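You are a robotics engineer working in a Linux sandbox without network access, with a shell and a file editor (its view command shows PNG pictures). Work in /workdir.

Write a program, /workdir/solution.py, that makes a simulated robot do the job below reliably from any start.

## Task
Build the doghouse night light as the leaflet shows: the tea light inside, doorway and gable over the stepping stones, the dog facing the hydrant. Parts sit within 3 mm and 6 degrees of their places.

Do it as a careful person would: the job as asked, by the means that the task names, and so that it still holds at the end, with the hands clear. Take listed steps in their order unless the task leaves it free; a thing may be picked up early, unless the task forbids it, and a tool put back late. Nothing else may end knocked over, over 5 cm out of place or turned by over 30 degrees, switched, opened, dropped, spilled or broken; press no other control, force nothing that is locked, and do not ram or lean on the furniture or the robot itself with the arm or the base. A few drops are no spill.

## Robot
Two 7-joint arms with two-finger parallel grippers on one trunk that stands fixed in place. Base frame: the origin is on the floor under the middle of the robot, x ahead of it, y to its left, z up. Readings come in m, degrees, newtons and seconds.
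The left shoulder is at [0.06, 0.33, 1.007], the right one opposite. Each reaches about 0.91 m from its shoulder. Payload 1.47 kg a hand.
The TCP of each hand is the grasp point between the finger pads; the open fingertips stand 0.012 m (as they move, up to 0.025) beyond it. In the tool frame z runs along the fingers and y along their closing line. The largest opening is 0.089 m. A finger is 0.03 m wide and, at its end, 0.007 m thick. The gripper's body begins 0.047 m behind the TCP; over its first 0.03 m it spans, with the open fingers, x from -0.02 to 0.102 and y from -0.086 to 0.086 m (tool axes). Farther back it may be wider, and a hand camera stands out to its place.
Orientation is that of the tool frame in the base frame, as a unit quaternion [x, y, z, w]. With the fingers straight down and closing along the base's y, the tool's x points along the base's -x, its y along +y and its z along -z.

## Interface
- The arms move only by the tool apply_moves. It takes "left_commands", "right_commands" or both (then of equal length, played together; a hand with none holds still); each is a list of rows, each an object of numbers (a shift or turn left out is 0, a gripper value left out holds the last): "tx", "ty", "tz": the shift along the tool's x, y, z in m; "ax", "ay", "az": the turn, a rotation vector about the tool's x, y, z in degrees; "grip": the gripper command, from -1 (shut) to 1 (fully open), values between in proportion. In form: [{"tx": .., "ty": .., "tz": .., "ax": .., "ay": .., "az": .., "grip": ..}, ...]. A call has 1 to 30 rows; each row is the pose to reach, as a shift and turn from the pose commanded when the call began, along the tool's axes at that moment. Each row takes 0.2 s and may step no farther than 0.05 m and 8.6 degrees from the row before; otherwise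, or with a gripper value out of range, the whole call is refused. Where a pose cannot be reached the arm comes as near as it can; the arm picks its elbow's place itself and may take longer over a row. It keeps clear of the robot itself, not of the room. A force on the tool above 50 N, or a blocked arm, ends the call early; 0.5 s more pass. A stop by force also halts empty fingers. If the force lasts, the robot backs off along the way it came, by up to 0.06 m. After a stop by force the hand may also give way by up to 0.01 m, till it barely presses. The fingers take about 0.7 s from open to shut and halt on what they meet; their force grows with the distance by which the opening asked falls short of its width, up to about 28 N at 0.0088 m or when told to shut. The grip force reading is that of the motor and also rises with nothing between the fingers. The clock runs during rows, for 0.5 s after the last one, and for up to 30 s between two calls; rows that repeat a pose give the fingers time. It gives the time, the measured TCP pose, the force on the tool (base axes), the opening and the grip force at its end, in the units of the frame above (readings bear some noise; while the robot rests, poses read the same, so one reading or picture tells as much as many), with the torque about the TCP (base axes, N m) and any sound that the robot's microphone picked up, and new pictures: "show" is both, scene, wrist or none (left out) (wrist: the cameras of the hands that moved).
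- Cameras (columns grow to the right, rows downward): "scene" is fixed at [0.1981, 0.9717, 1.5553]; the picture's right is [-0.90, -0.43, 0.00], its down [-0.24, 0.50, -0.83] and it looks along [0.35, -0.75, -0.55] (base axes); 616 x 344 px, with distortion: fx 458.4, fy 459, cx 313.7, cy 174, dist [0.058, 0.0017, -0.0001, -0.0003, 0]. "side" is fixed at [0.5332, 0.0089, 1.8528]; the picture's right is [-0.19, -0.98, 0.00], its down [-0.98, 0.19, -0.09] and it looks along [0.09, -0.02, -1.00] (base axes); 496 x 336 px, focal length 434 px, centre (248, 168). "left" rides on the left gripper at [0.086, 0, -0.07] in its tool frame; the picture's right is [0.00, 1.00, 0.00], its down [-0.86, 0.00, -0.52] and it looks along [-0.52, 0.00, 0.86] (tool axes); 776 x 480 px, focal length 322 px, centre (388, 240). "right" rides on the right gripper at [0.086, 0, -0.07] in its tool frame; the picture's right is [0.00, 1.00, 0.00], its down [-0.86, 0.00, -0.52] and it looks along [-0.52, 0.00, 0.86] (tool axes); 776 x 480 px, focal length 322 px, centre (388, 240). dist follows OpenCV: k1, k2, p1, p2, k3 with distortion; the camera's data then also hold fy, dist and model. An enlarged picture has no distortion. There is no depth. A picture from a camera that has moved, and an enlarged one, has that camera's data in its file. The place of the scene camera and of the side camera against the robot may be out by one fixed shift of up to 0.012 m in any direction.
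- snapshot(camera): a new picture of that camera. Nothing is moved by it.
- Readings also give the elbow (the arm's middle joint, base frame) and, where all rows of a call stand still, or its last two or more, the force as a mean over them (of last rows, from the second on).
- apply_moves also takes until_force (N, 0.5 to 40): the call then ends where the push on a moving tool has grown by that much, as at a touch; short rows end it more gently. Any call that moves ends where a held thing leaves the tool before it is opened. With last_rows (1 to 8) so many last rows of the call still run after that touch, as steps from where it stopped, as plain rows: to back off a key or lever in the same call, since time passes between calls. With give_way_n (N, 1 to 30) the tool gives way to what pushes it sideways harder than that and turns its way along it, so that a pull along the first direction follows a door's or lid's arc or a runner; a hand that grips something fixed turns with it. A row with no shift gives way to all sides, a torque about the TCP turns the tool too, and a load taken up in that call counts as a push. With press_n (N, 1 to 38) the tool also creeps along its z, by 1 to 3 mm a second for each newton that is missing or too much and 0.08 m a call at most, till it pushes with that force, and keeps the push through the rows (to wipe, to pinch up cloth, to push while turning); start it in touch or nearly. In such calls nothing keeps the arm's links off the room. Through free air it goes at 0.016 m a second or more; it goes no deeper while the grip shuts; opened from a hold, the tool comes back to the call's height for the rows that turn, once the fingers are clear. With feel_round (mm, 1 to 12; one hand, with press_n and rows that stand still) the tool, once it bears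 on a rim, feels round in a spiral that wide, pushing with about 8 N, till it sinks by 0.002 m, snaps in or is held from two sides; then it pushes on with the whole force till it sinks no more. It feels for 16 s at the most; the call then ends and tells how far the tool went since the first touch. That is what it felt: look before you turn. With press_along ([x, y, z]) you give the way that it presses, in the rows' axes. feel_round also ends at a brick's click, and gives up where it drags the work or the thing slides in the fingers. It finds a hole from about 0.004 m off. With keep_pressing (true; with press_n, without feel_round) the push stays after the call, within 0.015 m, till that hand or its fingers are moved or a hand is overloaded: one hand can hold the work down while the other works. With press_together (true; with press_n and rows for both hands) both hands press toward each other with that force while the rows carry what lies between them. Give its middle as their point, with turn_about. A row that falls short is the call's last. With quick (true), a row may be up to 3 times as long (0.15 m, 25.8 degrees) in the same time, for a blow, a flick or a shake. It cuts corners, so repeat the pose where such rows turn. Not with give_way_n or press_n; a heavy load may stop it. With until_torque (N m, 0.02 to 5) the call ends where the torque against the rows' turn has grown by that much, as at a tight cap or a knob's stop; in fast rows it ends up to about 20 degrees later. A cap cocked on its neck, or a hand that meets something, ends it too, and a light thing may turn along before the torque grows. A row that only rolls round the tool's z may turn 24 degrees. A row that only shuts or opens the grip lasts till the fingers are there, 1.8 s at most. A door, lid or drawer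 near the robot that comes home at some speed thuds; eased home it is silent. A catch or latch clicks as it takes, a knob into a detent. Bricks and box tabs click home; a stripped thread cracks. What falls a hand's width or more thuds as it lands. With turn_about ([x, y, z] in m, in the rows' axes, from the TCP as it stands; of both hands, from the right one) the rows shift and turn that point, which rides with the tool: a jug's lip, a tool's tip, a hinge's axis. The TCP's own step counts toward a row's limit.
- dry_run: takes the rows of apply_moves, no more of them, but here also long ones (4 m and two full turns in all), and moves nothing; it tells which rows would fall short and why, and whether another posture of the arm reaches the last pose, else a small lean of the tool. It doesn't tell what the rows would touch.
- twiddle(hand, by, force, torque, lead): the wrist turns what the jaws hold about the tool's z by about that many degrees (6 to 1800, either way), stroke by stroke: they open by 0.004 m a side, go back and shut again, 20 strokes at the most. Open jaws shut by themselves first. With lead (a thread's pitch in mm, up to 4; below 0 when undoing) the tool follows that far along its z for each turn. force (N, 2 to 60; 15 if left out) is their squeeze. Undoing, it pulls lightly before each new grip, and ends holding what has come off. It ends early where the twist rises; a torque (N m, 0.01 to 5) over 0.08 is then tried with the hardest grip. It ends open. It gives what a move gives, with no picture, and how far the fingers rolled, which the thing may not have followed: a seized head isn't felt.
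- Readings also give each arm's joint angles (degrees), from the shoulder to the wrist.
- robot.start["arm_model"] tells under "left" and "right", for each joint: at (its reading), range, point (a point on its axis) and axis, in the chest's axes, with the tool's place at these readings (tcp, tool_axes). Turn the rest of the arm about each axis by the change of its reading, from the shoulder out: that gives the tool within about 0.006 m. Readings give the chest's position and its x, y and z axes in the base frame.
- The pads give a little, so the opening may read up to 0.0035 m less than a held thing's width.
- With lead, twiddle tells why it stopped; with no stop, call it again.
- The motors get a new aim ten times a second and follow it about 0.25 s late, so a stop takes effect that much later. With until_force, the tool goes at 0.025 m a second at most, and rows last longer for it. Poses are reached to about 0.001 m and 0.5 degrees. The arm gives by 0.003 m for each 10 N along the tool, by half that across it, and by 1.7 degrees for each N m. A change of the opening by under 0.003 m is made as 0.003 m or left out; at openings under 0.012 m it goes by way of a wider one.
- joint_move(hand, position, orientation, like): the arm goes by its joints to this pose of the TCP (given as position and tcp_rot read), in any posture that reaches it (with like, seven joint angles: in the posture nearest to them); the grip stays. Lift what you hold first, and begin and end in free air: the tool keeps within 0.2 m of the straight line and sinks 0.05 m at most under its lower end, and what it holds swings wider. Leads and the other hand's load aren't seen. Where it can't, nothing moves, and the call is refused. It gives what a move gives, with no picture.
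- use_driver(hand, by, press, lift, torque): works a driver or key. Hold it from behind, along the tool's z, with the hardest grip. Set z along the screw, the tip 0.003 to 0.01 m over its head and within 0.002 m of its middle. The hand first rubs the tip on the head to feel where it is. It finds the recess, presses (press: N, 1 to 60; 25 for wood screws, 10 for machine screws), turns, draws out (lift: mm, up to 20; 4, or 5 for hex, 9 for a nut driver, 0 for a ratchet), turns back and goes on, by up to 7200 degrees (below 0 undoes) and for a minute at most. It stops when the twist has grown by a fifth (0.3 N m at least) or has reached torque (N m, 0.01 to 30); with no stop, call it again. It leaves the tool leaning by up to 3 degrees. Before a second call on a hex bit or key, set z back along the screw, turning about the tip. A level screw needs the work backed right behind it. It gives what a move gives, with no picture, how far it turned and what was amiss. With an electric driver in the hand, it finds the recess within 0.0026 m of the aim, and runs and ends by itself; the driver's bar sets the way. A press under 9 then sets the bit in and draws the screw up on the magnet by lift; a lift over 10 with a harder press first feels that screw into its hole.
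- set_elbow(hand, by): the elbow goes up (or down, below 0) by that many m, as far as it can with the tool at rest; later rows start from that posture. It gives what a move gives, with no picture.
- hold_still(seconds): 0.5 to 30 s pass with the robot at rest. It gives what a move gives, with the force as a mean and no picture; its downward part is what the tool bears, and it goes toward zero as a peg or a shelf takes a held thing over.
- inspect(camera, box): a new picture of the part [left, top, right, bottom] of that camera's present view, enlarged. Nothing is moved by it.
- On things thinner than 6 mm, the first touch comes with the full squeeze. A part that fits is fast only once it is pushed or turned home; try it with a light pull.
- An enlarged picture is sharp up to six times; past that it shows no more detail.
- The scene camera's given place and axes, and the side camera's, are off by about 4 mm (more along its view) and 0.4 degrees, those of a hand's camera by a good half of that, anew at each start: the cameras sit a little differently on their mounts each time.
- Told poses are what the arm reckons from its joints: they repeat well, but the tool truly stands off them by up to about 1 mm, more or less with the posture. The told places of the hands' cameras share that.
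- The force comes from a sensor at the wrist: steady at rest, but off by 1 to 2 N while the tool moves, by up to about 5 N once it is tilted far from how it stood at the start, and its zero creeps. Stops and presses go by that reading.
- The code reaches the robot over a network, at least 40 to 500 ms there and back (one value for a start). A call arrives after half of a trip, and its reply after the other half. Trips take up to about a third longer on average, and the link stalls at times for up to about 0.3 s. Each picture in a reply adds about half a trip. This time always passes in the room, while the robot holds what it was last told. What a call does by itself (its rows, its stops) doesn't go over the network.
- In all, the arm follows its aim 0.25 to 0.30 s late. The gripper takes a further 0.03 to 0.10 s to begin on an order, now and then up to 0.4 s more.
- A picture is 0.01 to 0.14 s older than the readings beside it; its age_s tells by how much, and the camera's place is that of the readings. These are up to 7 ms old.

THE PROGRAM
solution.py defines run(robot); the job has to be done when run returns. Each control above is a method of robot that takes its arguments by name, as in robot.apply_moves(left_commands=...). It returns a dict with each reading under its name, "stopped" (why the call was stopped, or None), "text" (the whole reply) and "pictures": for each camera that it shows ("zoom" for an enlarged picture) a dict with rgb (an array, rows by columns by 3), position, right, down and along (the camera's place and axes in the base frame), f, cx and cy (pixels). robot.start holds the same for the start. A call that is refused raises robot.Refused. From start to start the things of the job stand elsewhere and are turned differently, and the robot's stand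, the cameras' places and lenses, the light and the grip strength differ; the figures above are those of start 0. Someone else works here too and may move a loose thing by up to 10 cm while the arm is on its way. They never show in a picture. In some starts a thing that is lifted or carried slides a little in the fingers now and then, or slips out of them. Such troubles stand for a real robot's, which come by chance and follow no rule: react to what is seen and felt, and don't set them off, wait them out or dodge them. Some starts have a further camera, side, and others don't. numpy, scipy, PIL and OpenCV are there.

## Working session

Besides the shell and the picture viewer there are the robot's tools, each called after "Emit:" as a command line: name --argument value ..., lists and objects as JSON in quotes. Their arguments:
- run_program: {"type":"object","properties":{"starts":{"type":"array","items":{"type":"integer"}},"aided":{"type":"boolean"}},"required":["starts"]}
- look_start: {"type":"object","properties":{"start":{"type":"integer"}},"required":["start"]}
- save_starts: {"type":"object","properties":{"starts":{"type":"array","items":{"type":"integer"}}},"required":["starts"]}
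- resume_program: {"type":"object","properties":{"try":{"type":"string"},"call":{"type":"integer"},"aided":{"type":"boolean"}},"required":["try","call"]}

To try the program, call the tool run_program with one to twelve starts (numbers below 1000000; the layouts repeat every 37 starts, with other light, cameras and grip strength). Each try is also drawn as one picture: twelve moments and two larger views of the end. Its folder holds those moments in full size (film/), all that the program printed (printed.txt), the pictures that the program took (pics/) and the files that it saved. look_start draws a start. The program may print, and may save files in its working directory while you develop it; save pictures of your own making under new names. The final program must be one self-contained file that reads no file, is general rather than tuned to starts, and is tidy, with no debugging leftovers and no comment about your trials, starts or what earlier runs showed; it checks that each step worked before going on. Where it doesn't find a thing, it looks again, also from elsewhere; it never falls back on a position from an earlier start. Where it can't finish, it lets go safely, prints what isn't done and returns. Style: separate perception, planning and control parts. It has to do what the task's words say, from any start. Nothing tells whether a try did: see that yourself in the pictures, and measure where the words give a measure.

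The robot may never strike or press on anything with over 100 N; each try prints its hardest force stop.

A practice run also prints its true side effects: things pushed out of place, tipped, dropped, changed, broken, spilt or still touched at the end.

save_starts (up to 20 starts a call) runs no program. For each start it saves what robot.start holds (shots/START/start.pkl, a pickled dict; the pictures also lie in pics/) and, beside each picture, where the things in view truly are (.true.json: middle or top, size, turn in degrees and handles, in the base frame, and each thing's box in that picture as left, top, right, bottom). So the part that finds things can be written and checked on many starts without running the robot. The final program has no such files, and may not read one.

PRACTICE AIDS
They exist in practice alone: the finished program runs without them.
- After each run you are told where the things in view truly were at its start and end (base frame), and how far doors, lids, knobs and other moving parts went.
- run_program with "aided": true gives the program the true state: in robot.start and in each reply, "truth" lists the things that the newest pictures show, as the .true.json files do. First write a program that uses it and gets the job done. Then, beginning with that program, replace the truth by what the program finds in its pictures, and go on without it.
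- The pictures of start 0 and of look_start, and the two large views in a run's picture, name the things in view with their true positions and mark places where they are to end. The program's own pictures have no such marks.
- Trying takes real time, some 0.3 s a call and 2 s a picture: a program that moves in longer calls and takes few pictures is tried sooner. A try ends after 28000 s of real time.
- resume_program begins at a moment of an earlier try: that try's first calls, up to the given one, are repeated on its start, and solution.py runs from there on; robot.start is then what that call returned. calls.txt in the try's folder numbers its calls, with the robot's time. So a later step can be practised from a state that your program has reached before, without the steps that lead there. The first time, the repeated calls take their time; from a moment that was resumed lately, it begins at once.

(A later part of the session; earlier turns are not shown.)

```bash
cd /workdir; cat src/e_find.py
```

```text
# ======================================================================
# Perception: finding things by their colours
# ======================================================================

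# log(red / green), log(blue / green), mean log brightness, and how widely the brightness varies
PALETTE = {
    "table": (0.23, -0.38, 4.85, 0.5), "wood": (0.27, -0.43, 4.6, 0.6), "mat": (0.02, -0.01, 4.15, 0.3),
    "grass": (-0.34, -0.60, 4.5, 0.5), "leaf": (-0.55, -0.40, 3.7, 0.5), "bark": (0.45, -0.42, 3.6, 0.5),
    "white": (0.08, -0.15, 4.95, 0.4), "cream": (0.10, -0.24, 5.0, 0.4), "blue": (-0.38, 0.27, 4.5, 0.5),
    "fur": (0.56, -0.66, 4.3, 0.5), "red": (1.0, -0.18, 4.3, 0.5), "yellow": (0.24, -1.25, 4.3, 0.6),
    "flame": (0.38, -0.85, 4.5, 0.6),
}
COLOUR_NAMES = list(PALETTE)
COLOURS = np.array(list(PALETTE.values()), np.float32)
UNKNOWN = len(PALETTE)
UNLIKE = 14.0


def hues(rgb):
    logs = np.log(cv2.GaussianBlur(rgb.astype(np.float32), (0, 0), 0.7) + 6)
    return logs @ np.array([(1, 0, 1 / 3), (-1, -1, 1 / 3), (0, 1, 1 / 3)], np.float32)


def smooth(image, radius):
    return cv2.blur(image, (2 * round(radius) + 1,) * 2)


def unlikeness(hue, colour):
    """The squared distance, in standard deviations, between hues and rows of the palette."""
    width = 0.045 + 0.1 * np.hypot(colour[..., 0], colour[..., 1])
    off = (hue - colour[..., :3]) ** 2
    return (off[..., 0] + off[..., 1]) / width ** 2 + off[..., 2] / colour[..., 3] ** 2


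def visible_skin(view, body, others, most=300):
    """Pixels, palette rows and weights of points on a body's skin that show in a view."""
    s = body.shape
    index = np.arange(0, len(s.skin_point), 1 + len(s.skin_point) // most)
    points = carry(body.T, s.skin_point[index] + 0.2 * MM * s.skin_normal[index])
    facing = np.sum(unit(view.eye - points) * (s.skin_normal[index] @ body.T[:3, :3].T), 1)
    shown = np.flatnonzero(facing > 0.1)
    shown = shown[view.sees(points[shown], [body, *others])]
    colours = [COLOUR_NAMES.index(name) for name in s.skin_colour[index[shown]]]
    return view.project(points[shown])[0], np.array(colours, int), facing[shown] / len(index)


def colour_cast(views, bodies):
    """How a camera's hues differ from the palette, judged on known bodies."""
    differences = []
    for view in views:
        for body in bodies:
            pixels, colours, _ = visible_skin(view, body, [b for b in bodies if b is not body])
            if len(pixels):
                differences.append(sample(hues(view.rgb), pixels[None])[0] - COLOURS[colours, :3])
    return np.median(np.vstack(differences), 0) if differences else np.zeros(3, np.float32)


def silhouettes(view, body):
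    """Yields the outline in the picture, and the colour, of each piece of a body."""
    for corners, colour in zip(body.shape.piece_corners, body.shape.colours):
        local = carry(inverse(view.T) @ body.T, corners)
        front, back = local[local[:, 2] > 0.02], local[local[:, 2] <= 0.02]
        if len(front):
            cut = [a + (b - a) * (a[2] - 0.02) / (a[2] - b[2]) for a in front for b in back]
            local = np.vstack([front, *cut])
            pixels = view.centre + view.f * local[:, :2] / local[:, 2:]
            yield cv2.convexHull(pixels.round().astype(np.int32)), colour


class Evidence:
    """For one view: how much each pixel speaks for a colour (up to 1) or for the known scene (down to -1).

    ground: flat bodies, lowest first. standing: bodies that may hide things. blank: bodies on
    which the picture tells nothing.
    """

    def __init__(self, view, ground, standing, blank):
        self.view, self.hue = view, hues(view.rgb) - view.cast
        floor = self._paint(ground)
        front = self._paint(sorted(standing, key=lambda body: -np.linalg.norm(body.middle - view.eye)))
        self.covered = front != UNKNOWN
        self.blank = (floor == UNKNOWN) | (self._paint([*blank, *view.screens]) != UNKNOWN)
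        brightness = (40 * self.hue[..., 2]).astype(np.uint8)
        spot = np.abs(brightness - cv2.medianBlur(brightness, 61).astype(np.float32)) / 40
        self.strangeness = unlikeness(self.hue, COLOURS[floor % UNKNOWN])
        self.strangeness += (floor == COLOUR_NAMES.index("table")) * (np.maximum(spot - 0.06, 0) / 0.05) ** 2
        self.strangeness[self.covered] = np.minimum(
            self.strangeness[self.covered], unlikeness(self.hue[self.covered], COLOURS[front[self.covered]]))
        self.maps = {}

    def _paint(self, bodies):
        painting = np.full(self.hue.shape[:2], UNKNOWN, np.uint8)
        for body in bodies:
            for polygon, colour in silhouettes(self.view, body):
                cv2.fillConvexPoly(painting, polygon, COLOUR_NAMES.index(colour))
        return painting

    def of(self, colour):
        if colour not in self.maps:
            found = np.tanh(0.2 * (np.minimum(self.strangeness, UNLIKE)
                                   - np.minimum(unlikeness(self.hue, COLOURS[colour]), UNLIKE)) - 0.15)
            self.maps[colour] = np.where(self.blank | (self.covered & (found < 0.3)), 0, found).astype(np.float32)
        return self.maps[colour]

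    def grain(self):
        """For each pixel, the cosine and sine of twice its gradient's angle, times how much of an edge it is."""
        dx, dy = (cv2.Sobel(self.view.tones, cv2.CV_32F, *order) / 8 for order in ((1, 0), (0, 1)))
        size = np.sqrt(np.sum(dx * dx + dy * dy, 2))
        strength = ~self.blank / (smooth(size, 3) + 0.25) / (size + 1e-3)
        return np.dstack([np.sum(dx * dx - dy * dy, 2), np.sum(2 * dx * dy, 2)]) * strength[..., None]

    def pixels_per_metre(self, point):
        return self.view.f / max(self.view.project(point)[1], 0.1)


def poll(evidence, points, picture_of):
    """For each point, a cautious mean over the views of a picture made from the evidence and its scale."""
    votes, voters = np.zeros(len(points)), np.full(len(points), 0.7)
    for e in evidence:
        pixels = e.view.project(points)[0]
        shown = np.flatnonzero(e.view.frames(pixels))
        if len(shown):
            column, row = pixels[shown].astype(int).T
            votes[shown] += picture_of(e, e.pixels_per_metre(points[shown].mean(0)))[row, column]
            voters[shown] += 1 - 0.7 * (e.covered | e.blank)[row, column]
    return votes / voters


def likely_spots(evidence, shape, points):
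    """Yields those of the points where the views show a patch of the shape's colour and size, best first."""
    names, counts = np.unique(shape.skin_colour, return_counts=True)
    colour = COLOUR_NAMES.index(names[counts.argmax()])

    def patches(e, scale):
        found = np.maximum(e.of(colour), 0)
        return smooth(found, 0.25 * shape.radius * scale) - smooth(found, 1.2 * shape.radius * scale)

    votes = poll(evidence, points, patches)
    while votes.max() > 0.1:
        spot = points[votes.argmax()]
        votes[np.linalg.norm((points - spot)[:, :2], axis=1) < 0.9 * shape.radius] = 0
        yield spot


def find_clutter(evidence, tray, height=45.0, cell=5.0):
    """Prisms round whatever lies on the table that is unknown and larger than the kit's small parts."""
    x, y = np.meshgrid(np.arange(-190, 330, cell), np.arange(-660, 560, cell))
    cells = np.stack([x, y, np.full_like(x, TABLE_TOP + 15)], -1)
    strange = poll(evidence, carry(tray.T, cells.reshape(-1, 3) * MM),
                   lambda e, _: (e.strangeness > UNLIKE) & ~e.covered & ~e.blank).reshape(x.shape) > 0.3
    strange = cv2.morphologyEx(strange.astype(np.uint8), cv2.MORPH_OPEN, np.ones((9, 9)))
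    patches = cv2.findContours(strange, cv2.RETR_EXTERNAL, cv2.CHAIN_APPROX_SIMPLE)[0]
    outlines = [cells[patch[:, 0, 1], patch[:, 0, 0], :2] for patch in patches if cv2.contourArea(patch) > 110]
    prisms = [np.array([(x, y, TABLE_TOP + z) for x, y in line for z in (0, height)]) for line in outlines]
    return [Body(Shape([(prism, "fur")], spacing=8.0), tray.T) for prism in prisms]


@functools.lru_cache(maxsize=None)
class Template:
    """For many directions from which a shape may be seen, samples of the skin and the edges that show."""

    def __init__(self, shape, count=400, samples=90):
        rank = np.arange(count) + 0.5
        self.directions = np.array([direction(137.508 * k, np.degrees(np.arcsin(2 * k / count - 1))) for k in rank])
        self.colours, colour = np.unique([COLOUR_NAMES.index(c) for c in shape.skin_colour], return_inverse=True)
        skin, edges, areas = [], [], []
        rng = np.random.default_rng(0)
        for toward_eye in self.directions:
            eye = shape.middle + 0.4 * toward_eye
            facing = np.maximum(shape.skin_normal @ toward_eye, 0)
            drawn = rng.choice(len(facing), 2 * samples, p=facing / facing.sum())
            shown = drawn[~shape.hides(eye, shape.skin_point[drawn] + 0.2 * MM * shape.skin_normal[drawn])]
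            skin.append(np.resize(shown, samples))
            areas.append(facing.sum() * len(shown))
            front1, front2 = shape.edge_n1 @ toward_eye > 0, shape.edge_n2 @ toward_eye > 0
            worth = np.where(front1 != front2, 1.0, 0.6 * (front1 & shape.edge_is_sharp)) * shape.edge_length
            worth *= np.linalg.norm(np.cross(shape.edge_along, toward_eye), axis=1)
            drawn = rng.choice(len(worth), 3 * samples, p=worth / worth.sum())
            lifted = shape.edge_point[drawn] + 0.2 * MM * unit(shape.edge_n1[drawn] + shape.edge_n2[drawn])
            edges.append(np.resize(drawn[~shape.hides(eye, lifted)], samples))
        self.area, self.colour = np.array(areas) / np.mean(areas), colour[skin]
        ends = shape.edge_point[edges] + MM * shape.edge_along[edges]
        self.points = np.hstack([shape.skin_point[skin], shape.edge_point[edges], ends]).astype(np.float32)

    def scores(self, evidence, poses, blur):
        """For many poses, how well colours and edges agree with the views, blurred by so many metres."""
        scores = np.zeros(len(poses))
        for e in evidence:
            seen = (inverse(e.view.T) @ poses).astype(np.float32)
            side = (-np.einsum("kji,kj->ki", seen[:, :3, :3], seen[:, :3, 3]) @ self.directions.T).argmax(1)
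            local = seen[:, :3, :3] @ self.points[side].transpose(0, 2, 1) + seen[:, :3, 3:]
            pixels = local[:, :2] / np.maximum(local[:, 2:], 0.01) * np.float32(e.view.f)
            skin, edge, end = np.split(pixels + e.view.centre.astype(np.float32)[:, None], 3, axis=2)
            radius = blur * e.pixels_per_metre(poses[0, :3, 3])
            for k, colour in enumerate(self.colours):
                found = cv2.remap(smooth(e.of(colour), radius), skin[:, 0], skin[:, 1], cv2.INTER_NEAREST)
                scores += self.area[side] * np.mean(found * (self.colour[side] == k), 1)
            grain = cv2.remap(smooth(e.grain, 0.6 * radius), edge[:, 0], edge[:, 1], cv2.INTER_LINEAR)
            dx, dy = (end - edge).swapaxes(0, 1)
            agree = (grain[..., 0] * (dy * dy - dx * dx) - grain[..., 1] * 2 * dx * dy) / (dx * dx + dy * dy + 1e-6)
            scores += 1.5 * agree.mean(1)
        return scores


def climb(evidence, shape, poses, rng, rounds=7, brood=40):
    """Improves poses by random trials round each of the best; gives the last ones, best first."""
    template = Template(shape)
    poses = poses[np.argsort(-template.scores(evidence, poses, 0.05 * shape.radius))[:40]]
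    for step in 0.75 ** np.arange(rounds):
        twists = rng.normal(size=(len(poses), brood, 6)) * slack(0.08 * shape.radius, 9) * step
        twists *= rng.random(twists.shape) < 0.6
        twists[:, 0] = 0
        turns = Rotation.from_rotvec(twists[..., 3:].reshape(-1, 3)).as_matrix()
        trials = poses[:, None] @ posed(shape, turns, shape.middle + twists[..., :3].reshape(-1, 3)).reshape(
            len(poses), brood, 4, 4)
        scores = template.scores(evidence, trials.reshape(-1, 4, 4), 0.05 * shape.radius * step)
        scores = scores.reshape(len(poses), brood)
        order = np.argsort(-scores.max(1))[:max(8, int(0.75 * len(poses)))]
        poses = trials[order, scores.argmax(1)[order]]
    return poses


def posed(shape, turns, middles):
    """Poses of a shape, from their rotations and the places of its middle."""
    poses = np.tile(np.eye(4), (len(turns), 1, 1))
    poses[:, :3, :3], poses[:, :3, 3] = turns, middles - turns @ shape.middle
    return poses


def poses_about(shape, spot, levels, rng, count=5000):
    """Poses of a shape round a spot: most of them upright or on a side, on one of the levels; some anyhow."""
    sides = np.array([align(up, Z)[:3, :3] for up in (Z, Z, Z, X, -X, Y, -Y)])
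    turns = Rotation.from_rotvec(np.outer(rng.uniform(-np.pi, np.pi, count), Z)).as_matrix()
    turns = turns @ sides[rng.integers(len(sides), size=count)]
    anyhow = count // 4
    turns[:anyhow] = Rotation.from_quat(rng.normal(size=(anyhow, 4))).as_matrix()
    poses = posed(shape, turns, spot + 0.16 * shape.radius * rng.normal(size=(count, 3)))
    lowest = (turns[anyhow:, 2] @ shape.corners.T).min(1)
    poses[anyhow:, 2, 3] = rng.choice(levels, count - anyhow) - lowest
    return poses


def levels_near(spot, ground):
    """The heights of the level faces of the ground round a spot."""
    heights = np.arange(0.03, -0.08, -0.5 * MM) + spot[2]
    columns = [np.column_stack([np.tile(spot[:2] + offset, (len(heights), 1)), heights])
               for offset in oval(0, 0, 0.012, corners=6)]
    return [heights[(np.min([body.distance(column) for body in ground], 0) < 0).argmax()] for column in columns]


def colour_support(evidence, body, others):
    """The mean evidence under the skin of a body, where it shows."""
    found = total = 0.0
    for e in evidence:
        pixels, colours, weights = visible_skin(e.view, body, others)
        for colour in set(colours):
            found += weights[colours == colour] @ sample(e.of(colour), pixels[None, colours == colour])[0]
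        total += weights.sum()
    return found / max(total, 1e-9)


def credit(evidence, body, others):
    """How well the views bear out a body, from 0 to 1: by its edges and by its colours."""
    edges, length = edge_support([e.view for e in evidence], body, others, 0.7 * MM)
    colours = np.clip(1.5 * colour_support(evidence, body, others), -1, 1)
    return edges * (0.6 + 0.4 * colours) * min(1, length / (6 * body.shape.radius))


def clearance(body, others):
    """The least distance between a body and others; below zero where they overlap."""
    points = carry(body.T, body.shape.probes)
    return min(other.distance(points).min() for other in others)


def distinct(poses, kind):
    """Those poses that differ from the ones before them, by more than the kind's symmetry."""
    kept = []
    for T in poses:
        gaps = [gap(T @ S, other) for S in kind.symmetries for other in kept]
        if not any(distance < 3 * MM and angle < 18 for distance, angle in gaps):
            kept.append(T)
    return kept


def best_fit(evidence, shape, starts, others, reaches=(3, 2, 1.2)):
    """Fits a shape from each of several poses; gives the best credit and its body."""
    fits = []
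    for T in starts:
        body = Body(shape, T)
        Fit([e.view for e in evidence], {body: slack(4 * MM, 12)}, others=others).run(reaches)
        unrest = max(abs(clearance(body, others)) - 2.5 * MM, 0)
        fits.append((credit(evidence, body, others) / (1 + (unrest / (6 * MM)) ** 2), body))
    return max(fits, key=lambda fit: fit[0])


def fit_at(evidence, kind, spot, others, rng):
    """The best pose of a kind of part near a spot, and its credit."""
    shape = kind.shape
    evidence = [e for e in evidence if e.view.frames(e.view.project(spot)[0], -10)]
    evidence = sorted(evidence, key=lambda e: -e.pixels_per_metre(spot))[:6]
    others = [o for o in others if o.distance(spot[None])[0] < 0.15]
    poses = climb(evidence, shape, poses_about(shape, spot, levels_near(spot, others), rng), rng)
    body = best_fit(evidence, shape, distinct(poses, kind)[:4], others, (2, 1.2, 0.8))[1]
    over = shift(*shape.middle) @ turn(X, 180) @ shift(*-shape.middle)
    starts = [body.T @ turn(Z, a) for a in kind.twirls or (0, 180)] + [body.T @ over, body.T @ turn(Z, 180) @ over]
    return best_fit(evidence, shape, starts, others, (2, 1.2, 0.8, 0.6))


def fit_plate(view):
    """The base plate, from the largest green patches in a view; None if it does not show."""
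    shape, rgb = plate_shape(), view.rgb.astype(np.float32) + 8
    green = (rgb[..., 1] > 1.12 * rgb[..., 0]) & (rgb[..., 1] > 1.4 * rgb[..., 2])
    green = cv2.morphologyEx(green.astype(np.uint8), cv2.MORPH_OPEN, np.ones((3, 3)))
    patches = cv2.findContours(green, cv2.RETR_EXTERNAL, cv2.CHAIN_APPROX_NONE)[0]
    fits = []
    for patch in sorted(patches, key=cv2.contourArea)[-2:]:
        rim = view.lands(patch[:, 0].astype(float), PLATE_HEIGHT - 5 * MM)[:, :2] / MM
        (x, y), (width, length), yaw = cv2.minAreaRect(rim.astype(np.float32))
        for quarter in (1, 3) if width > length else (0, 2):
            plate = Body(shape, at(x, y, PLATE_HEIGHT / MM, yaw + 90 * quarter) @ shift(*-shape.middle[:2]))
            Fit([view], {plate: slack(0.01, (0.1, 0.1, 4))}).run((8, 6, 4, 3, 2, 1.5))
            fits.append((edge_support([view], plate, tolerance=1.2 * MM)[0], plate))
    support, plate = max(fits, key=lambda fit: fit[0], default=(0, None))
    return plate if support > 0.7 else None


def fit_leaflet(views, tray):
    """The leaflet on its stand behind the tray; None if it does not show."""
    shape, fits = leaflet_shape(), []
    for x, yaw in itertools.product((200, 235), range(-14, 15, 7)):
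        leaflet = Body(shape, tray.T @ at(x, -20, TABLE_TOP + 1, yaw))
        Fit(views, {leaflet: slack((0.03, 0.03, MM), (0.1, 0.1, 5))}).run((25, 14, 8, 4, 2))
        fits.append((edge_support(views, leaflet, tolerance=2 * MM)[0], leaflet))
    support, leaflet = max(fits, key=lambda fit: fit[0])
    return leaflet if support > 0.6 else None
```

```bash
cd /workdir; cat src/e_scene.py src/f_robot.py
```

```text
# ======================================================================
# Perception: what is known of the table
# ======================================================================

CONVINCING = 0.43


@dataclass(eq=False)
class Part(Body):
    """A part of the kit. Its pose is None while it is not known."""
    kind: Kind
    studied: bool = False
    last_seen: np.ndarray = None

    def put(self, T):
        """Takes a pose; a round part gets the turn about its axis that keeps its y axis level."""
        if T is not None and self.kind.folds == ROUND and abs(T[2, 2]) < 0.99:
            T = T @ turn(Z, heading(T[2, :2]))
        self.T = T


@dataclass(eq=False)
class Seat:
    """A place for a kind of part on a host, and how far the part slides in (0 where it is just laid down)."""
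    kind: Kind
    host: Body
    local: np.ndarray
    depth: float

    @property
    def T(self):
        return self.host.T @ self.local

    def misfit(self, T):
        """How far (m, degrees) a part at T is from sitting here."""
        if self.kind.folds == ROUND:
            return np.linalg.norm(T[:3, 3] - self.T[:3, 3]), angle_between(T[:3, 2], self.T[:3, 2])
        return min((gap(self.T @ S, T) for S in self.kind.symmetries), key=lambda g: g[1])

    def engages(self, T):
        """Whether a part at T is in this seat, home or not."""
        x, y, z = carry(inverse(self.T), T[:3, 3])
        return np.hypot(x, y) < 3 * MM and -3 * MM < z < self.depth - MM and T[2, 2] > 0.97


class Scene:
    def __init__(self, plate):
        self.plate = plate
        self.tray = Body(tray_shape(), plate.T @ TRAY_FROM_PLATE)
        self.table = Body(table_shape(), self.tray.T)
        sheet = leaflet_shape()
        room = np.vstack([carry(at(x, -20, TABLE_TOP, yaw), sheet.corners) for x in (185, 250) for yaw in (-15, 15)])
        self.leaflet = Body(Shape([(room / MM, "white")], spacing=20.0), self.tray.T)
        self.clutter = []
        self.parts = [Part(kind.shape, None, kind) for kind, _, _ in STEPS]
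        self.racks = [Seat(kind, self.tray, T, depth * MM) for kind, T, depth in RACK_SEATS]
        self.seats = [Seat(kind, plate, T, depth * MM) for kind, T, depth in STEPS]
        roof = next(part for part in self.parts if part.kind is ROOF)
        sign = next(seat for seat in self.seats if seat.kind is BONE)
        sign.host, sign.local = roof, at(0, 0, 52)
        self.built = {}
        self.held = None
        self.rng = np.random.default_rng(0)

    @property
    def ground(self):
        return [self.table, self.tray, self.plate]

    def placed(self, *but):
        """The parts whose places are known, but for these and the one in a hand."""
        return [p for p in self.parts if p.T is not None and p is not self.held and p not in but]

    def loose(self, *but):
        return [part for part in self.placed(*but) if part not in self.built.values()]

    def obstacles(self, *but):
        return [*self.ground, self.leaflet, *self.clutter, *self.placed(*but)]

    def near(self, point, distance, *but):
        return [part for part in self.placed(*but) if part.distance(point[None])[0] < distance]

    def evidence(self, views, *but):
        standing = self.placed(*but) + [p for p in [self.held] if p and p not in but]
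        return [Evidence(view, self.ground, standing, [self.leaflet, *self.clutter]) for view in views]

    def grid(self, x, y, heights, step):
        """Points over a stretch of the table, which is given in millimetres on the tray."""
        axes = [np.linspace(low, high, round((high - low) / step) + 1) for low, high in (x, y)]
        return carry(self.tray.T, np.stack(np.meshgrid(*axes, heights), -1).reshape(-1, 3) * MM)

    def seat_of(self, part):
        """The seat that a part is in, or else one that stands for the place where it lies."""
        seats = [s for s in self.racks + self.seats if s.kind is part.kind and s.host.T is not None]
        depth = next((seat.depth for seat in seats if seat.engages(part.T)), 0.0)
        return Seat(part.kind, part, np.eye(4), depth)

    def guides(self, seat):
        """The posts in whose grooves a wall or a fence runs."""
        posts = [p for p in self.built.values() if p.kind in (HOUSE_POST, FENCE_POST)]
        ends = carry(seat.T, np.outer((-HALF, HALF), X) * MM)
        found = [p for end in ends for p in posts if np.linalg.norm(p.T[:3, 3] - end) < 5 * MM]
        return found if len(found) == 2 and seat.depth > 0.02 else []

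    def true_pose(self, seat):
        """The pose for a part in a seat; between posts it follows their grooves as they stand."""
        posts = self.guides(seat)
        if not posts:
            return seat.T
        mouths = []
        for post, side in zip(posts, (1, -1)):
            inward = np.round(side * seat.T[:3, 0] @ post.T[:3, :3])
            mouths.append(carry(inverse(seat.T) @ post.T, 7 * MM * inward + post.shape.high[2] * Z))
        return seat.T @ shift(*np.mean(mouths, 0)[:2]) @ turn(Z, heading(mouths[1] - mouths[0]))

    def calibrate(self, views):
        """Fits plate, tray and racked parts to the first views; gives each hand's camera error and colour cast."""
        cameras = dict(view_slack=slack(0.7 * MM, 0.1), mount_slack=slack(3 * MM, 0.35))
        level = slack(4 * MM, (0.05, 0.05, 1))
        fit = Fit(views, {self.plate: level}, **cameras).run((8, 5, 3, 2))
        self.tray.T = self.plate.T @ TRAY_FROM_PLATE
        racked = self._fill_racks()
        fit = Fit(views, {self.plate: level, self.tray: level}, others=racked, **cameras).go_on_from(fit)
        fit.run((4, 3, 2, 1.2, 0.8))
        self.table.T = self.tray.T
        casts = {hand: colour_cast([v for v in views if v.hand == hand], [self.plate, self.tray])
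                 for hand in {view.hand for view in views}}
        for view in views:
            view.cast = casts[view.hand]
        self.leaflet = fit_leaflet(views, self.tray) or self.leaflet
        self.review(views, self._fill_racks(), slack(0.5 * MM, 1))
        return {hand: (fit.twist(hand), cast) for hand, cast in casts.items()}

    def _fill_racks(self):
        for kind in RACKED:
            for part, seat in zip([p for p in self.parts if p.kind is kind], [s for s in self.racks if s.kind is kind]):
                part.T, part.studied = seat.T, True
        return self.placed()

    def anchor(self, views, *but):
        """Sets the cameras of views right by the plate, the tray and what is built."""
        built = [part for part in self.built.values() if part not in but]
        others = self.placed(*but) + [p for p in [self.held] if p]
        Fit(views, {}, [self.plate, self.tray, *built], others, view_slack=slack(1.2 * MM, 0.12)).run((3, 2, 1, 0.6))

    def review(self, views, parts, give=slack(MM, 2)):
        """Refits the parts that show in the views, and forgets those that are not where they were; gives these."""
        gone = []
        for part in parts:
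            others = self.obstacles(part)
            if edge_support(views, part, others)[1] > 3 * part.shape.radius:
                trial = Body(part.shape, part.T)
                Fit(views, {trial: give}, others=others).run((2, 1.2, 0.8, 0.6))
                if credit(self.evidence(views, part), trial, others) > 0.3:
                    part.put(trial.T)
                else:
                    gone.append(part)
        for part in gone:
            part.last_seen, part.T, part.studied = part.middle, None, False
        return gone

    def search(self, views, part, points, tries=8):
        """Looks in the views for a part near some points; tells whether it is found."""
        evidence, others = self.evidence(views, part), self.obstacles(part)
        points = points[np.min([o.distance(points) for o in others], 0) > MM]
        best, body = 0.0, None
        for spot in itertools.islice(likely_spots(evidence, part.shape, points), tries):
            best, body = max((best, body), fit_at(evidence, part.kind, spot, others, self.rng), key=lambda f: f[0])
            if best > 1.2 * CONVINCING:
                break
        if best > CONVINCING:
            part.put(body.T)
        return best > CONVINCING


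# ======================================================================
# The robot's own shape and kinematics
# ======================================================================

MAX_OPENING = 88.5 * MM
CAMERA_IN_TOOL = pose((0.086, 0, -0.07)) @ turn(Y, -31.18) @ turn(Z, 90)


def fingertip(opening):
    """How far the fingertips stand beyond the TCP: they swing on links 55 mm long."""
    return np.sqrt((55 * MM) ** 2 - (opening / 2 - 8 * MM) ** 2) - 29.5 * MM


def finger_pieces(opening_mm, swell=0.0):
    w, tip = opening_mm / 2, fingertip(opening_mm * MM) / MM
    pivot = tip - 45.5
    knee = [np.interp(w, (2, 11, 22, 44.4), v) for v in ((56, 64, 73, 87), (-39, -43, -49, -67))]
    face = [(s * (x + swell), z + swell) for s in (1, -1) for x, z in ((13, tip), (15, tip - 2), (15, tip - 43))]
    link = [(w + 19, pivot + 2), (w + 36, pivot - 11), knee, (50, -85), (w + 10, pivot - 8)]
    finger = [slab(face, (w - swell / 3, w + 7.5 + swell)),
              box(9 + swell, (w + 7, w + 14 + swell), (tip - 43, tip - 7 + swell)),
              np.vstack([box(15 + swell, (w + 1.5, w + 19 + swell), (pivot - 6, pivot + 7 + swell)),
                         box(14, (12, 27), (-76, -75))]),
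              np.array([(x, y, z) for y, z in link for x in (-8 - swell, 8 + swell)])]
    return [(piece * (1, s, 1), "mat") for s in (1, -1) for piece in finger]


@functools.lru_cache(maxsize=None)
def _hand_shape(opening_mm, as_screen):
    if as_screen:
        return Shape(finger_pieces(opening_mm, swell=1.5), spacing=20.0)
    casing = [np.vstack([box(24, 50, (-48, -46)), box(38, 50, (-150, -120))]),
              box((-60, -30), 18, (-119, -77)), box(40, (-54, 40), (-182, -150)),
              lathe((45, -290), (42, -182), corners=8),
              carry(turn(Y, -31.18), box(14, 14, (-27, 1))) + (86, 0, -70),
              np.vstack([box((36, 38), 6, (-126, -112)), box((84, 90), 6, (-92, -84))])]
    return Shape(finger_pieces(opening_mm) + [(piece, "mat") for piece in casing], spacing=5.0)


def hand_shape(opening, as_screen=False):
    """The gripper at an opening; as a screen, only its fingers, a little too large."""
    return _hand_shape(int(round(np.clip(opening, 0, MAX_OPENING) / MM)), as_screen)


class Chain:
    """Kinematics of one arm, for many postures at a time."""

    def __init__(self, model, chest):
        self.rest = np.radians(model["at"])
        self.limits = np.radians(model["range"])
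        self.points = carry(chest, np.array(model["point"]))
        self.axes = unit(np.array(model["axis"]) @ chest[:3, :3].T)
        axes = Rotation.from_matrix(np.array(model["tool_axes"]).T).as_matrix()
        self.tool = chest @ pose(model["tcp"], axes)
        self.shoulder = self.points[0]

    def forward(self, q):
        """Tool poses, and a point on each joint's axis and that axis."""
        n = len(q)
        R, t = np.tile(np.eye(3), (n, 1, 1)), np.zeros((n, 3))
        points, axes = np.empty((n, 7, 3)), np.empty((n, 7, 3))
        for j in range(7):
            points[:, j], axes[:, j] = R @ self.points[j] + t, R @ self.axes[j]
            K = np.cross(np.eye(3), self.axes[j])
            a = (q[:, j] - self.rest[j])[:, None, None]
            R = R @ (np.eye(3) + np.sin(a) * K + (1 - np.cos(a)) * (K @ K))
            t = points[:, j] - R @ self.points[j]
        T = np.tile(np.eye(4), (n, 1, 1))
        T[:, :3, :3], T[:, :3, 3] = R @ self.tool[:3, :3], R @ self.tool[:3, 3] + t
        return T, points, axes

    def solve(self, targets, near=None):
        """Postures for an array of tool poses, elbow up or near a given one, and which are met."""
        targets = np.asarray(targets)
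        q = self._guess(targets) if near is None else np.tile(near, (len(targets), 1))
        met = np.zeros(len(q), bool)
        busy = np.flatnonzero(np.linalg.norm(targets[:, :3, 3] - 0.247 * targets[:, :3, 2]
                                             - self.shoulder, axis=1) < 0.725)
        for _ in range(30):
            if not len(busy):
                break
            step, error = self._descend(q[busy], targets[busy], relax=near is None)
            q[busy] += step
            q[:, :6] = np.clip(q[:, :6], self.limits[:6, 0] + 0.1, self.limits[:6, 1] - 0.1)
            q[:, 3] = np.maximum(q[:, 3], np.radians(30))
            met[busy] = error < 0.7 * MM
            busy = busy[(error > 0.05 * MM) | (np.abs(step).max(1) > 0.01)]
        if near is None:
            q[:, 6] = (q[:, 6] + np.pi) % (2 * np.pi) - np.pi
        return q, met & (np.abs(q[:, 6]) < self.limits[6, 1] - (0.2 if near is None else 0.03))

    def spheres(self, q):
        """Centres (for each posture) and radii of spheres that cover the arm and the hand."""
        T, points, axes = self.forward(q)
        elbow, wrist, flange = points[:, 3], points[:, 4], points[:, 6]
        forearm = axes[:, 4] * np.sum((elbow - wrist) * axes[:, 4], 1, keepdims=True)
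        cover = [(points[:, 0] + k * (elbow - points[:, 0]), 0.075) for k in (0, 0.33, 0.67, 1)]
        cover += [(wrist + k * forearm, 0.06) for k in (0.8, 0.6, 0.4, 0.2)]
        cover += [(wrist, 0.075), (flange - 0.09 * T[:, :3, 2], 0.06), (flange - 0.03 * T[:, :3, 2], 0.06)]
        cover += [(T[:, :3, 3] + T[:, :3, :3] @ p, r) for p, r in (
            ((0, 0, -0.11), 0.065), ((0, 0.04, -0.055), 0.05), ((0, -0.04, -0.055), 0.05),
            ((0, 0.03, 0), 0.035), ((0, -0.03, 0), 0.035), ((0.088, 0, -0.082), 0.028))]
        return np.stack([c for c, _ in cover], 1), np.array([r for _, r in cover])

    def _guess(self, targets):
        reach = targets[:, :3, 3] - 0.2 * targets[:, :3, 2] - self.shoulder
        q = np.tile(np.radians([0.0, 15, 0, 105, 0, 60, 0]), (len(targets), 1))
        q[:, 0] = np.arctan2(reach[:, 1], reach[:, 0]) * np.sign(self.axes[0, 2])
        T, _, axes = self.forward(q)
        swing = np.cross(T[:, :3, 2], targets[:, :3, 2])
        swing = unit(swing) * np.arccos(np.clip(np.sum(T[:, :3, 2] * targets[:, :3, 2], 1), -1, 1))[:, None]
        wanted = Rotation.from_rotvec(-swing).apply(targets[:, :3, 0].copy())
        q[:, 6] = np.arctan2(np.sum(np.cross(T[:, :3, 0], wanted) * axes[:, 6], 1),
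                             np.sum(T[:, :3, 0] * wanted, 1))
        return q

    def _descend(self, q, targets, relax):
        T, points, axes = self.forward(q)
        spin = rotvec(targets[:, :3, :3] @ T[:, :3, :3].transpose(0, 2, 1))
        error = np.hstack([targets[:, :3, 3] - T[:, :3, 3], 0.3 * spin])
        J = np.concatenate([np.cross(axes, T[:, None, :3, 3] - points), 0.3 * axes], 2)
        drift = np.zeros_like(q)
        if relax:
            drift[:, 2] = -0.5 * q[:, 2]
        rest = error - np.einsum("nj,njk->nk", drift, J)
        gram = J.transpose(0, 2, 1) @ J + 1e-4 * np.eye(6)
        step = drift + (J @ np.linalg.solve(gram, rest[..., None]))[..., 0]
        step *= np.minimum(1, 0.4 / np.maximum(np.abs(step).max(1, keepdims=True), 1e-9))
        return step, np.linalg.norm(error, axis=1)
```

```bash
cd /workdir; cat src/g_motion.py src/h_plan.py
```

```text
# ======================================================================
# Planning: clearance, paths and viewpoints
# ======================================================================

LINK_SPHERES = 9


def pokes(a, b, margin):
    """Whether an edge or a corner of body a comes within margin of body b."""
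    points = carry(inverse(b.T) @ a.T, a.shape.probes)
    points = points[np.all((points > b.shape.low - margin) & (points < b.shape.high + margin), 1)]
    return len(points) > 0 and b.shape.distance(points).min() < margin


def collides(body, obstacles, margin):
    """Whether a body comes within margin of any of the obstacles."""
    if not obstacles:
        return False
    reach = body.distance(np.array([o.middle for o in obstacles])) - margin
    near = [o for o, r in zip(obstacles, reach) if r < o.shape.radius]
    return any(pokes(body, o, margin) or pokes(o, body, margin) for o in near)


def arms_clear(arm, q, other, other_q, margin=0.025):
    """For each posture of an arm, whether it clears all these postures of the other arm."""
    centres, radii = arm.chain.spheres(q)
    theirs, their_radii = other.chain.spheres(other_q)
    apart = np.linalg.norm(centres[:, :, None, None] - theirs, axis=-1) - their_radii - radii[:, None, None]
    return apart.min((1, 2, 3)) > margin


def off_stand(arm, q):
    """For each posture, whether the hand clears the arm's own column and the robot's stand."""
    hand = arm.chain.spheres(q)[0][:, LINK_SPHERES - 1:]
    off_column = np.linalg.norm(hand[..., :2] - arm.chain.shoulder[:2], axis=-1).min(1) > 0.17
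    return off_column & ((hand[..., 0] > 0.27) | (hand[..., 2] > 0.88)).all(1)


def links_clear(arm, q, obstacles):
    """For each posture, whether the arm's links clear the room."""
    centres, radii = arm.chain.spheres(q)
    centres, radii = centres[:, 3:LINK_SPHERES], radii[3:LINK_SPHERES]
    room = np.min([o.distance(centres.reshape(-1, 3)) for o in obstacles], 0)
    return (room.reshape(len(q), -1) > radii + 0.005).all(1)


def hand_bodies(arm, T):
    """The hand, and what it holds, with the tool at T."""
    held = [Body(arm.load.shape, T @ arm.grasp)] if arm.load else []
    return [Body(hand_shape(arm.opening), T), *held]


def postures_clear(arm, q, obstacles, margins, other):
    if not (arms_clear(arm, q, other, other.q[None]) & off_stand(arm, q) & links_clear(arm, q, obstacles)).all():
        return False
    tools = arm.chain.forward(q)[0]
    return not any(collides(body, obstacles, margin)
                   for T, margin in zip(tools, np.broadcast_to(margins, len(q)))
                   for body in hand_bodies(arm, T))


def joint_line(arm, q0, q1):
    """Postures between two, so close that the hand sweeps about a centimetre from one to the next."""
    coarse = arm.chain.spheres(np.linspace(q0, q1, 9))[0]
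    sweep = np.linalg.norm(np.diff(coarse, axis=0), axis=2).max(1).sum()
    return np.linspace(q0, q1, int(sweep / 0.012) + 2)


def raised_postures(arm, T, q):
    """Postures that hold the tool above T, drawn back where the arm's reach asks for it."""
    back = unit((arm.chain.shoulder - T[:3, 3]) * (1, 1, 0))
    found = []
    for height in (0.04, 0.1, 0.18):
        options, met = arm.chain.solve([moved(T, height * (Z + k * back)) for k in (0, 0.3, 0.7)], near=q)
        found += list(options[met][:1])
    return found


def plan_path(arm, goal, goal_q, obstacles, other):
    """Postures from the present one to goal_q that keep clear of everything, or None."""
    ups, downs = raised_postures(arm, arm.T, arm.q), raised_postures(arm, goal, goal_q)
    routes = [[arm.q, *up, *via, *down, goal_q] for via in ([], [arm.home_q])
              for up in [[]] + [[q] for q in ups] for down in [[]] + [[q] for q in downs]]
    routes.sort(key=lambda route: sum(travel_cost(a, b) for a, b in zip(route, route[1:])))
    ends = np.array([arm.T[:3, 3], goal[:3, 3]])
    legs = {}

    def leg(a, b):
        if (id(a), id(b)) not in legs:
            q = joint_line(arm, a, b)
            from_ends = np.linalg.norm(arm.chain.forward(q)[0][:, None, :3, 3] - ends, axis=2).min(1)
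            margins = np.clip(0.25 * from_ends - 1 * MM, -1 * MM, 0.02)
            legs[id(a), id(b)] = q[1:] if postures_clear(arm, q[1:], obstacles, margins[1:], other) else None
        return legs[id(a), id(b)]

    for route in routes:
        if all(leg(a, b) is not None for a, b in zip(route, route[1:])):
            return np.vstack([leg(a, b) for a, b in zip(route, route[1:])])
    return None


def travel_cost(q0, q1):
    """Roughly the seconds that a move between postures takes."""
    return np.linalg.norm((np.asarray(q1) - q0) * (2.2, 2.2, 1.0, 1.8, 1.3, 1.3, 1.4), axis=-1)


def vantages(points, distance, elevations, earlier_eyes, occluders):
    """Places for a camera, and the merit of each: how many of the points it sees, from how new a side."""
    target = points.mean(0)
    rays = np.array([direction(a, e) for e in elevations for a in range(0, 360, 20)])
    merit = np.ones(len(rays))
    for i, ray in enumerate(rays):
        hidden = np.any([body.hides(target - distance * ray, points) for body in occluders], 0)
        merit[i] = (1 - hidden.mean()) ** 1.5 + 0.01
    for eye in earlier_eyes:
        merit *= 1.01 - np.exp(-np.sum(np.cross(rays, unit(target - eye)) ** 2, 1) / 0.35)
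    scales = {0.8: 0.9, 1.0: 1.0, 1.25: 0.88, 1.55: 0.7}
    return (np.vstack([target - k * distance * rays for k in scales]),
            np.concatenate([merit * worth for worth in scales.values()]) / merit.max())


def viewpoints(arm, points, eyes, merit):
    """Tool poses and postures that put the camera at one of the eyes and show the points, best first."""
    best = np.argsort(-merit)[:170]
    along = unit(points.mean(0) - eyes[best])
    right = unit(np.cross(along, Z))
    upright = np.array([pose(eye, np.column_stack([r, np.cross(a, r), a]))
                        for eye, r, a in zip(eyes[best], right, along)])
    aims = np.array([turn(Z, roll) @ turn(X, -lift) for roll in range(0, 360, 45) for lift in (4, 16, 27)])
    cameras = (upright[:, None] @ aims).reshape(-1, 4, 4)
    local = (points - cameras[:, None, :3, 3]) @ cameras[:, :3, :3]
    across, down = np.moveaxis(local[..., :2] / np.maximum(local[..., 2:], 1e-3), -1, 0)
    framed = ((np.abs(across) < 1.1) & (down > -0.7) & (down < 0.16)).mean(1)
    worth = np.repeat(merit[best], len(aims)) * framed ** 2
    keep = np.flatnonzero(framed > 0.6)
    tools = cameras[keep] @ inverse(CAMERA_IN_TOOL)
    q, met = arm.chain.solve(tools)
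    score = worth[keep] - 0.04 * (travel_cost(arm.q, q) + strain(q))
    return [(tools[i], q[i]) for i in np.argsort(-score) if met[i] and q[i, 5] > 0.1]


def strain(q):
    """How awkward postures are: near a straight wrist, a straight or folded elbow, or a joint's end."""
    q = np.degrees(q)
    over = [25 - q[:, 5], np.abs(q[:, 4]) - 55, np.abs(q[:, 6]) - 125, 48 - q[:, 3], q[:, 3] - 155]
    return np.maximum(over, 0).sum(0) / 10


# ======================================================================
# Planning: grips, and the way of a part to its seat
# ======================================================================

STAND_OFF = 45 * MM
HOVER = 10 * MM


@dataclass(eq=False)
class Grip:
    """The tool's pose in the frame of a part, the width between the jaws, and how poor the hold is."""
    tool: np.ndarray
    width: float
    flaw: float


class Approach:
    """One attitude of the hand at a site of a part; its grips differ in where the pads lie."""

    def __init__(self, kind, site, side, lean):
        self.kind, self.site = kind, site
        axis = side * site.axis
        self.attitude = turn(axis, lean) @ pose(rotation=np.column_stack([np.cross(axis, -Z), axis, -Z]))
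        self.tool = moved(self.attitude, site.patch.mean(0) * MM) @ shift(z=-15 * MM)
        self.flaw = site.flaw + (lean / 35) ** 2

    def grips(self):
        weights = np.array(list(itertools.product(np.linspace(1 / 24, 23 / 24, 12), repeat=3)))
        corners = self.site.patch * MM @ self.attitude[:3, :3]
        patch = corners[0] + weights @ (corners[[4, 2, 1]] - corners[0])
        width, grips = self.site.width * MM, []
        hand = hand_shape(width + 1.2 * MM)
        for bite, aside in itertools.product(np.array((21, 16, 12, 8, 4)) * MM, np.array((0, 6, -6, 12, -12)) * MM):
            tip = patch[:, 2].min() + bite
            bitten = patch[patch[:, 2] < tip]
            middle = np.mean([bitten[:, 0].mean(), patch[:, 0].mean()]) + aside
            held = bitten[np.abs(bitten[:, 0] - middle) < 14 * MM][:, ::2]
            if len(held) > 10 and tip < patch[:, 2].max() + 9 * MM:
                tool = self.attitude @ shift(middle, patch[:, 1].mean(), tip - fingertip(width))
                if not collides(Body(hand, tool), [Body(self.kind.shape, np.eye(4))], 0.0):
                    spread = np.sqrt(held.var(0).sum()) + 0.3 * MM
                    grips.append(Grip(tool, width, 12 * MM / spread + abs(held[:, 0].mean() - middle) / (8 * MM)))
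        return sorted(grips, key=lambda grip: grip.flaw)


@functools.lru_cache(maxsize=None)
def approaches(kind):
    return [Approach(kind, site, side, lean) for site in kind.sites for side in (1, -1) for lean in range(-90, 91, 15)]


def finger_room(tool, width, depth, obstacles):
    """The opening with which the hand can come to a part, and go off with or without it; or None."""
    shut = hand_shape(width)
    if any(collides(Body(shut, moved(tool, rise * Z)), obstacles, 1.3 * MM)
           for rise in np.arange(0, depth + HOVER, 12 * MM)):
        return None
    for opening in width + np.array((14, 8)) * MM:
        if not any(collides(Body(hand_shape(opening), tool @ shift(z=-back)), obstacles, 1.3 * MM + 0.04 * back)
                   for back in np.linspace(0, STAND_OFF, 4)):
            return opening
    return None


def postures_at(arm, tool, depth, obstacles):
    """The arm's postures at a part, standing off from it and hovering with it; None if one is out of reach."""
    q, met = arm.chain.solve([tool])
    others, also = arm.chain.solve([tool @ shift(z=-STAND_OFF), moved(tool, (depth + HOVER + 0.01) * Z)], near=q[0])
    q = np.vstack([q, others])
    return q if met.all() and also.all() and (links_clear(arm, q, obstacles) & off_stand(arm, q)).all() else None


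@dataclass
class Transfer:
    """An arm takes a part with a grip and brings it to a seat, in one of the turns in which it fits."""
    arm: object
    part: Part
    grip: Grip
    seat: Seat
    symmetry: np.ndarray
    cost: float


class Planner:
    """Finds the next transfer that brings one part nearer to a seat."""

    def __init__(self, scene, arms, part, ignored=()):
        self.scene, self.arms, self.part = scene, arms, part
        self.obstacles = scene.obstacles(part, *ignored)
        self.movable = scene.loose(part, *ignored)
        self.approaches = approaches(part.kind)
        self.reach = functools.lru_cache(maxsize=None)(self._reach)
        self.room = functools.lru_cache(maxsize=None)(self._room)

    def toward(self, goal):
        """Straight to the goal if one grip suits both ends; else by way of a rack, or of a place on the mat."""
        here = self.scene.seat_of(self.part)
        if self.is_pinned(here) or not self.is_free(goal):
            return None
        direct = self.transfer(here, goal)
        if direct and direct.cost < 22:
            return direct
        racks = [(rack, onward) for rack in self.free_racks() for onward in [self.transfer(rack, goal)] if onward]
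        routes = [(first.cost + onward.cost + 4, first) for rack, onward in racks
                  for first in [self.transfer(here, rack)] if first]
        routes += [(direct.cost, direct)] if direct else []
        if not routes and self.can_take(here):
            routes = self.by_the_mat(here, [(goal, 0.0)] + [(rack, onward.cost + 4) for rack, onward in racks])
        return min(routes, key=lambda route: route[0], default=(0, None))[1]

    def aside(self):
        """A transfer that takes the part out of the way."""
        here = self.scene.seat_of(self.part)
        if not self.can_take(here):
            return None
        places = itertools.chain(self.free_racks(), self.resting_places(self.part.T, apart=0.09))
        return next(filter(None, (self.transfer(here, place) for place in places)), None)

    def by_the_mat(self, here, ends):
        routes = []
        for place in self.resting_places(self.part.T):
            first = self.transfer(here, place)
            if first:
                routes += [(first.cost + onward.cost + rest, first) for end, rest in ends
                           for onward in [self.transfer(place, end)] if onward]
            if len(routes) > 5:
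                break
        return routes

    def free_racks(self):
        racks = [s for s in self.scene.racks if s.kind is self.part.kind and not s.engages(self.part.T)]
        return sorted(filter(self.is_free, racks), key=lambda seat: gap(seat.T, self.part.T)[0])

    def is_free(self, seat):
        return not any(collides(Body(self.part.shape, moved(seat.T, rise * Z)), self.movable, MM)
                       for rise in np.arange(0, seat.depth + HOVER, 0.01))

    def is_pinned(self, here):
        """Whether another part lies on this one."""
        return any(collides(Body(self.part.shape, moved(here.T, rise * Z)), self.movable, -MM)
                   for rise in np.arange(0.006, 0.03, 0.006))

    def can_take(self, here):
        return any(self.room(here, 0, grip) for arm in self.arms
                   for a in np.flatnonzero(np.isfinite(self.reach(arm, here, 0)[0]))
                   for grip in self.approaches[a].grips)

    def resting_places(self, T, apart=0.0):
        """Yields seats on free spots of the mat or table, with the part on the side that is nearest to down."""
        shape, tray = self.part.shape, self.scene.tray
        sides = [X, -X, Y, -Y] + [Z] * self.part.kind.stands
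        up = T[:3, :3] @ max(sides, key=lambda side: T[2, :3] @ side + (side is Z))
        attitude = align(up, Z)[:3, :3] @ T[:3, :3]
        spots = np.vstack([self.scene.grid((-135, 105), (-445, 375), [MAT_TOP], 15),
                           self.scene.grid((165, 210), (-445, 375), [TABLE_TOP], 15)])
        room = np.min([o.distance(spots + 0.012 * Z) for o in self.obstacles if o not in (tray, self.scene.table)], 0)
        room = np.minimum(room, tray.shape.piece_distances(carry(inverse(tray.T), spots + 0.012 * Z))[:, 2:].min(1))
        distance = np.linalg.norm(spots - T[:3, 3], axis=1)
        reach = np.min([np.linalg.norm((spots - arm.chain.shoulder)[:, :2], axis=1) for arm in self.arms], 0)
        merit = np.minimum(room - shape.radius, 0.03) - 0.03 * distance - 0.15 * np.abs(reach - 0.54)
        merit[(room < shape.radius) | (distance < apart)] = -np.inf
        for _ in range(6):
            if not np.isfinite(merit.max()):
                return
            spot = spots[merit.argmax()]
            merit[np.linalg.norm(spots - spot, axis=1) < 0.07] = -np.inf
            for yaw in (0, 90, -90, 45, -45, 135, -135, 180):
                place = posed(shape, (turn(Z, yaw)[:3, :3] @ attitude)[None], spot)[0]
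                place[2, 3] = spot[2] - (shape.corners @ place[2, :3]).min()
                yield Seat(self.part.kind, tray, inverse(tray.T) @ place, 0.0)

    def transfer(self, source, target):
        """The cheapest transfer from one seat to another, or None."""
        options, symmetries = [], self.part.kind.symmetries if target.depth else [np.eye(4)]
        for arm in self.arms:
            taking, taking_q = self.reach(arm, source, 0)
            for k in range(len(symmetries) if np.isfinite(taking).any() else 0):
                leaving, leaving_q = self.reach(arm, target, k)
                cost = taking + leaving + 0.3 * (travel_cost(arm.q, taking_q) + travel_cost(taking_q, leaving_q))
                options += [(cost[a] + self.approaches[a].flaw, arm, a, k) for a in np.flatnonzero(np.isfinite(cost))]
        best = None
        for cost, arm, a, k in sorted(options, key=lambda option: option[0]):
            if best and cost + 1 > best.cost:
                break
            for grip in self.approaches[a].grips:
                if best and cost + grip.flaw > best.cost:
                    break
                if self.room(source, 0, grip) and self.room(target, k, grip):
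                    ends = [(source.T, source.depth), (target.T @ symmetries[k], target.depth)]
                    if all(postures_at(arm, T @ grip.tool, depth, self.obstacles) is not None for T, depth in ends):
                        best = Transfer(arm, self.part, grip, target, symmetries[k], cost + grip.flaw)
                    break
        return best

    def _reach(self, arm, seat, k):
        """For each approach to the part in a seat: its cost to the arm (infinite if out of reach) and its posture."""
        tools = seat.T @ self.part.kind.symmetries[k] @ np.array([a.tool for a in self.approaches])
        cost, q = np.full(len(tools), np.inf), np.zeros((len(tools), 7))
        steep = np.flatnonzero((tools[:, 2, 2] < -0.3) & (np.abs(tools[:, 2, 1]) < 0.75))
        if len(steep):
            q[steep], met = arm.chain.solve(tools[steep])
            cost[steep[met]] = (strain(q) + 3 * (1 + tools[:, 2, 2]) + 4 * np.abs(tools[:, 2, 1]))[steep[met]]
        return cost, q

    def _room(self, seat, k, grip):
        tool = seat.T @ self.part.kind.symmetries[k] @ grip.tool
        return finger_room(tool, grip.width, seat.depth, self.obstacles)


def next_transfer(scene, arms, parts, seat):
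    """The next transfer that serves to get one of these parts into a seat; it may be one that clears the way."""
    options = list(filter(None, (Planner(scene, arms, part).toward(seat) for part in parts)))
    if options:
        return min(options, key=lambda transfer: transfer.cost + 100 * (transfer.seat is not seat))
    for part in parts:
        def hindrance(other):
            return min(other.distance(np.array([part.middle, seat.T[:3, 3]])))

        neighbours = sorted((p for p in scene.loose(part) if hindrance(p) < 0.1), key=hindrance)
        for ignored in [[p] for p in neighbours] + [neighbours] * (len(neighbours) > 1):
            if Planner(scene, arms, part, ignored).toward(seat):
                transfer = next(filter(None, (Planner(scene, arms, p).aside() for p in ignored)), None)
                if transfer:
                    return transfer
    return None
```

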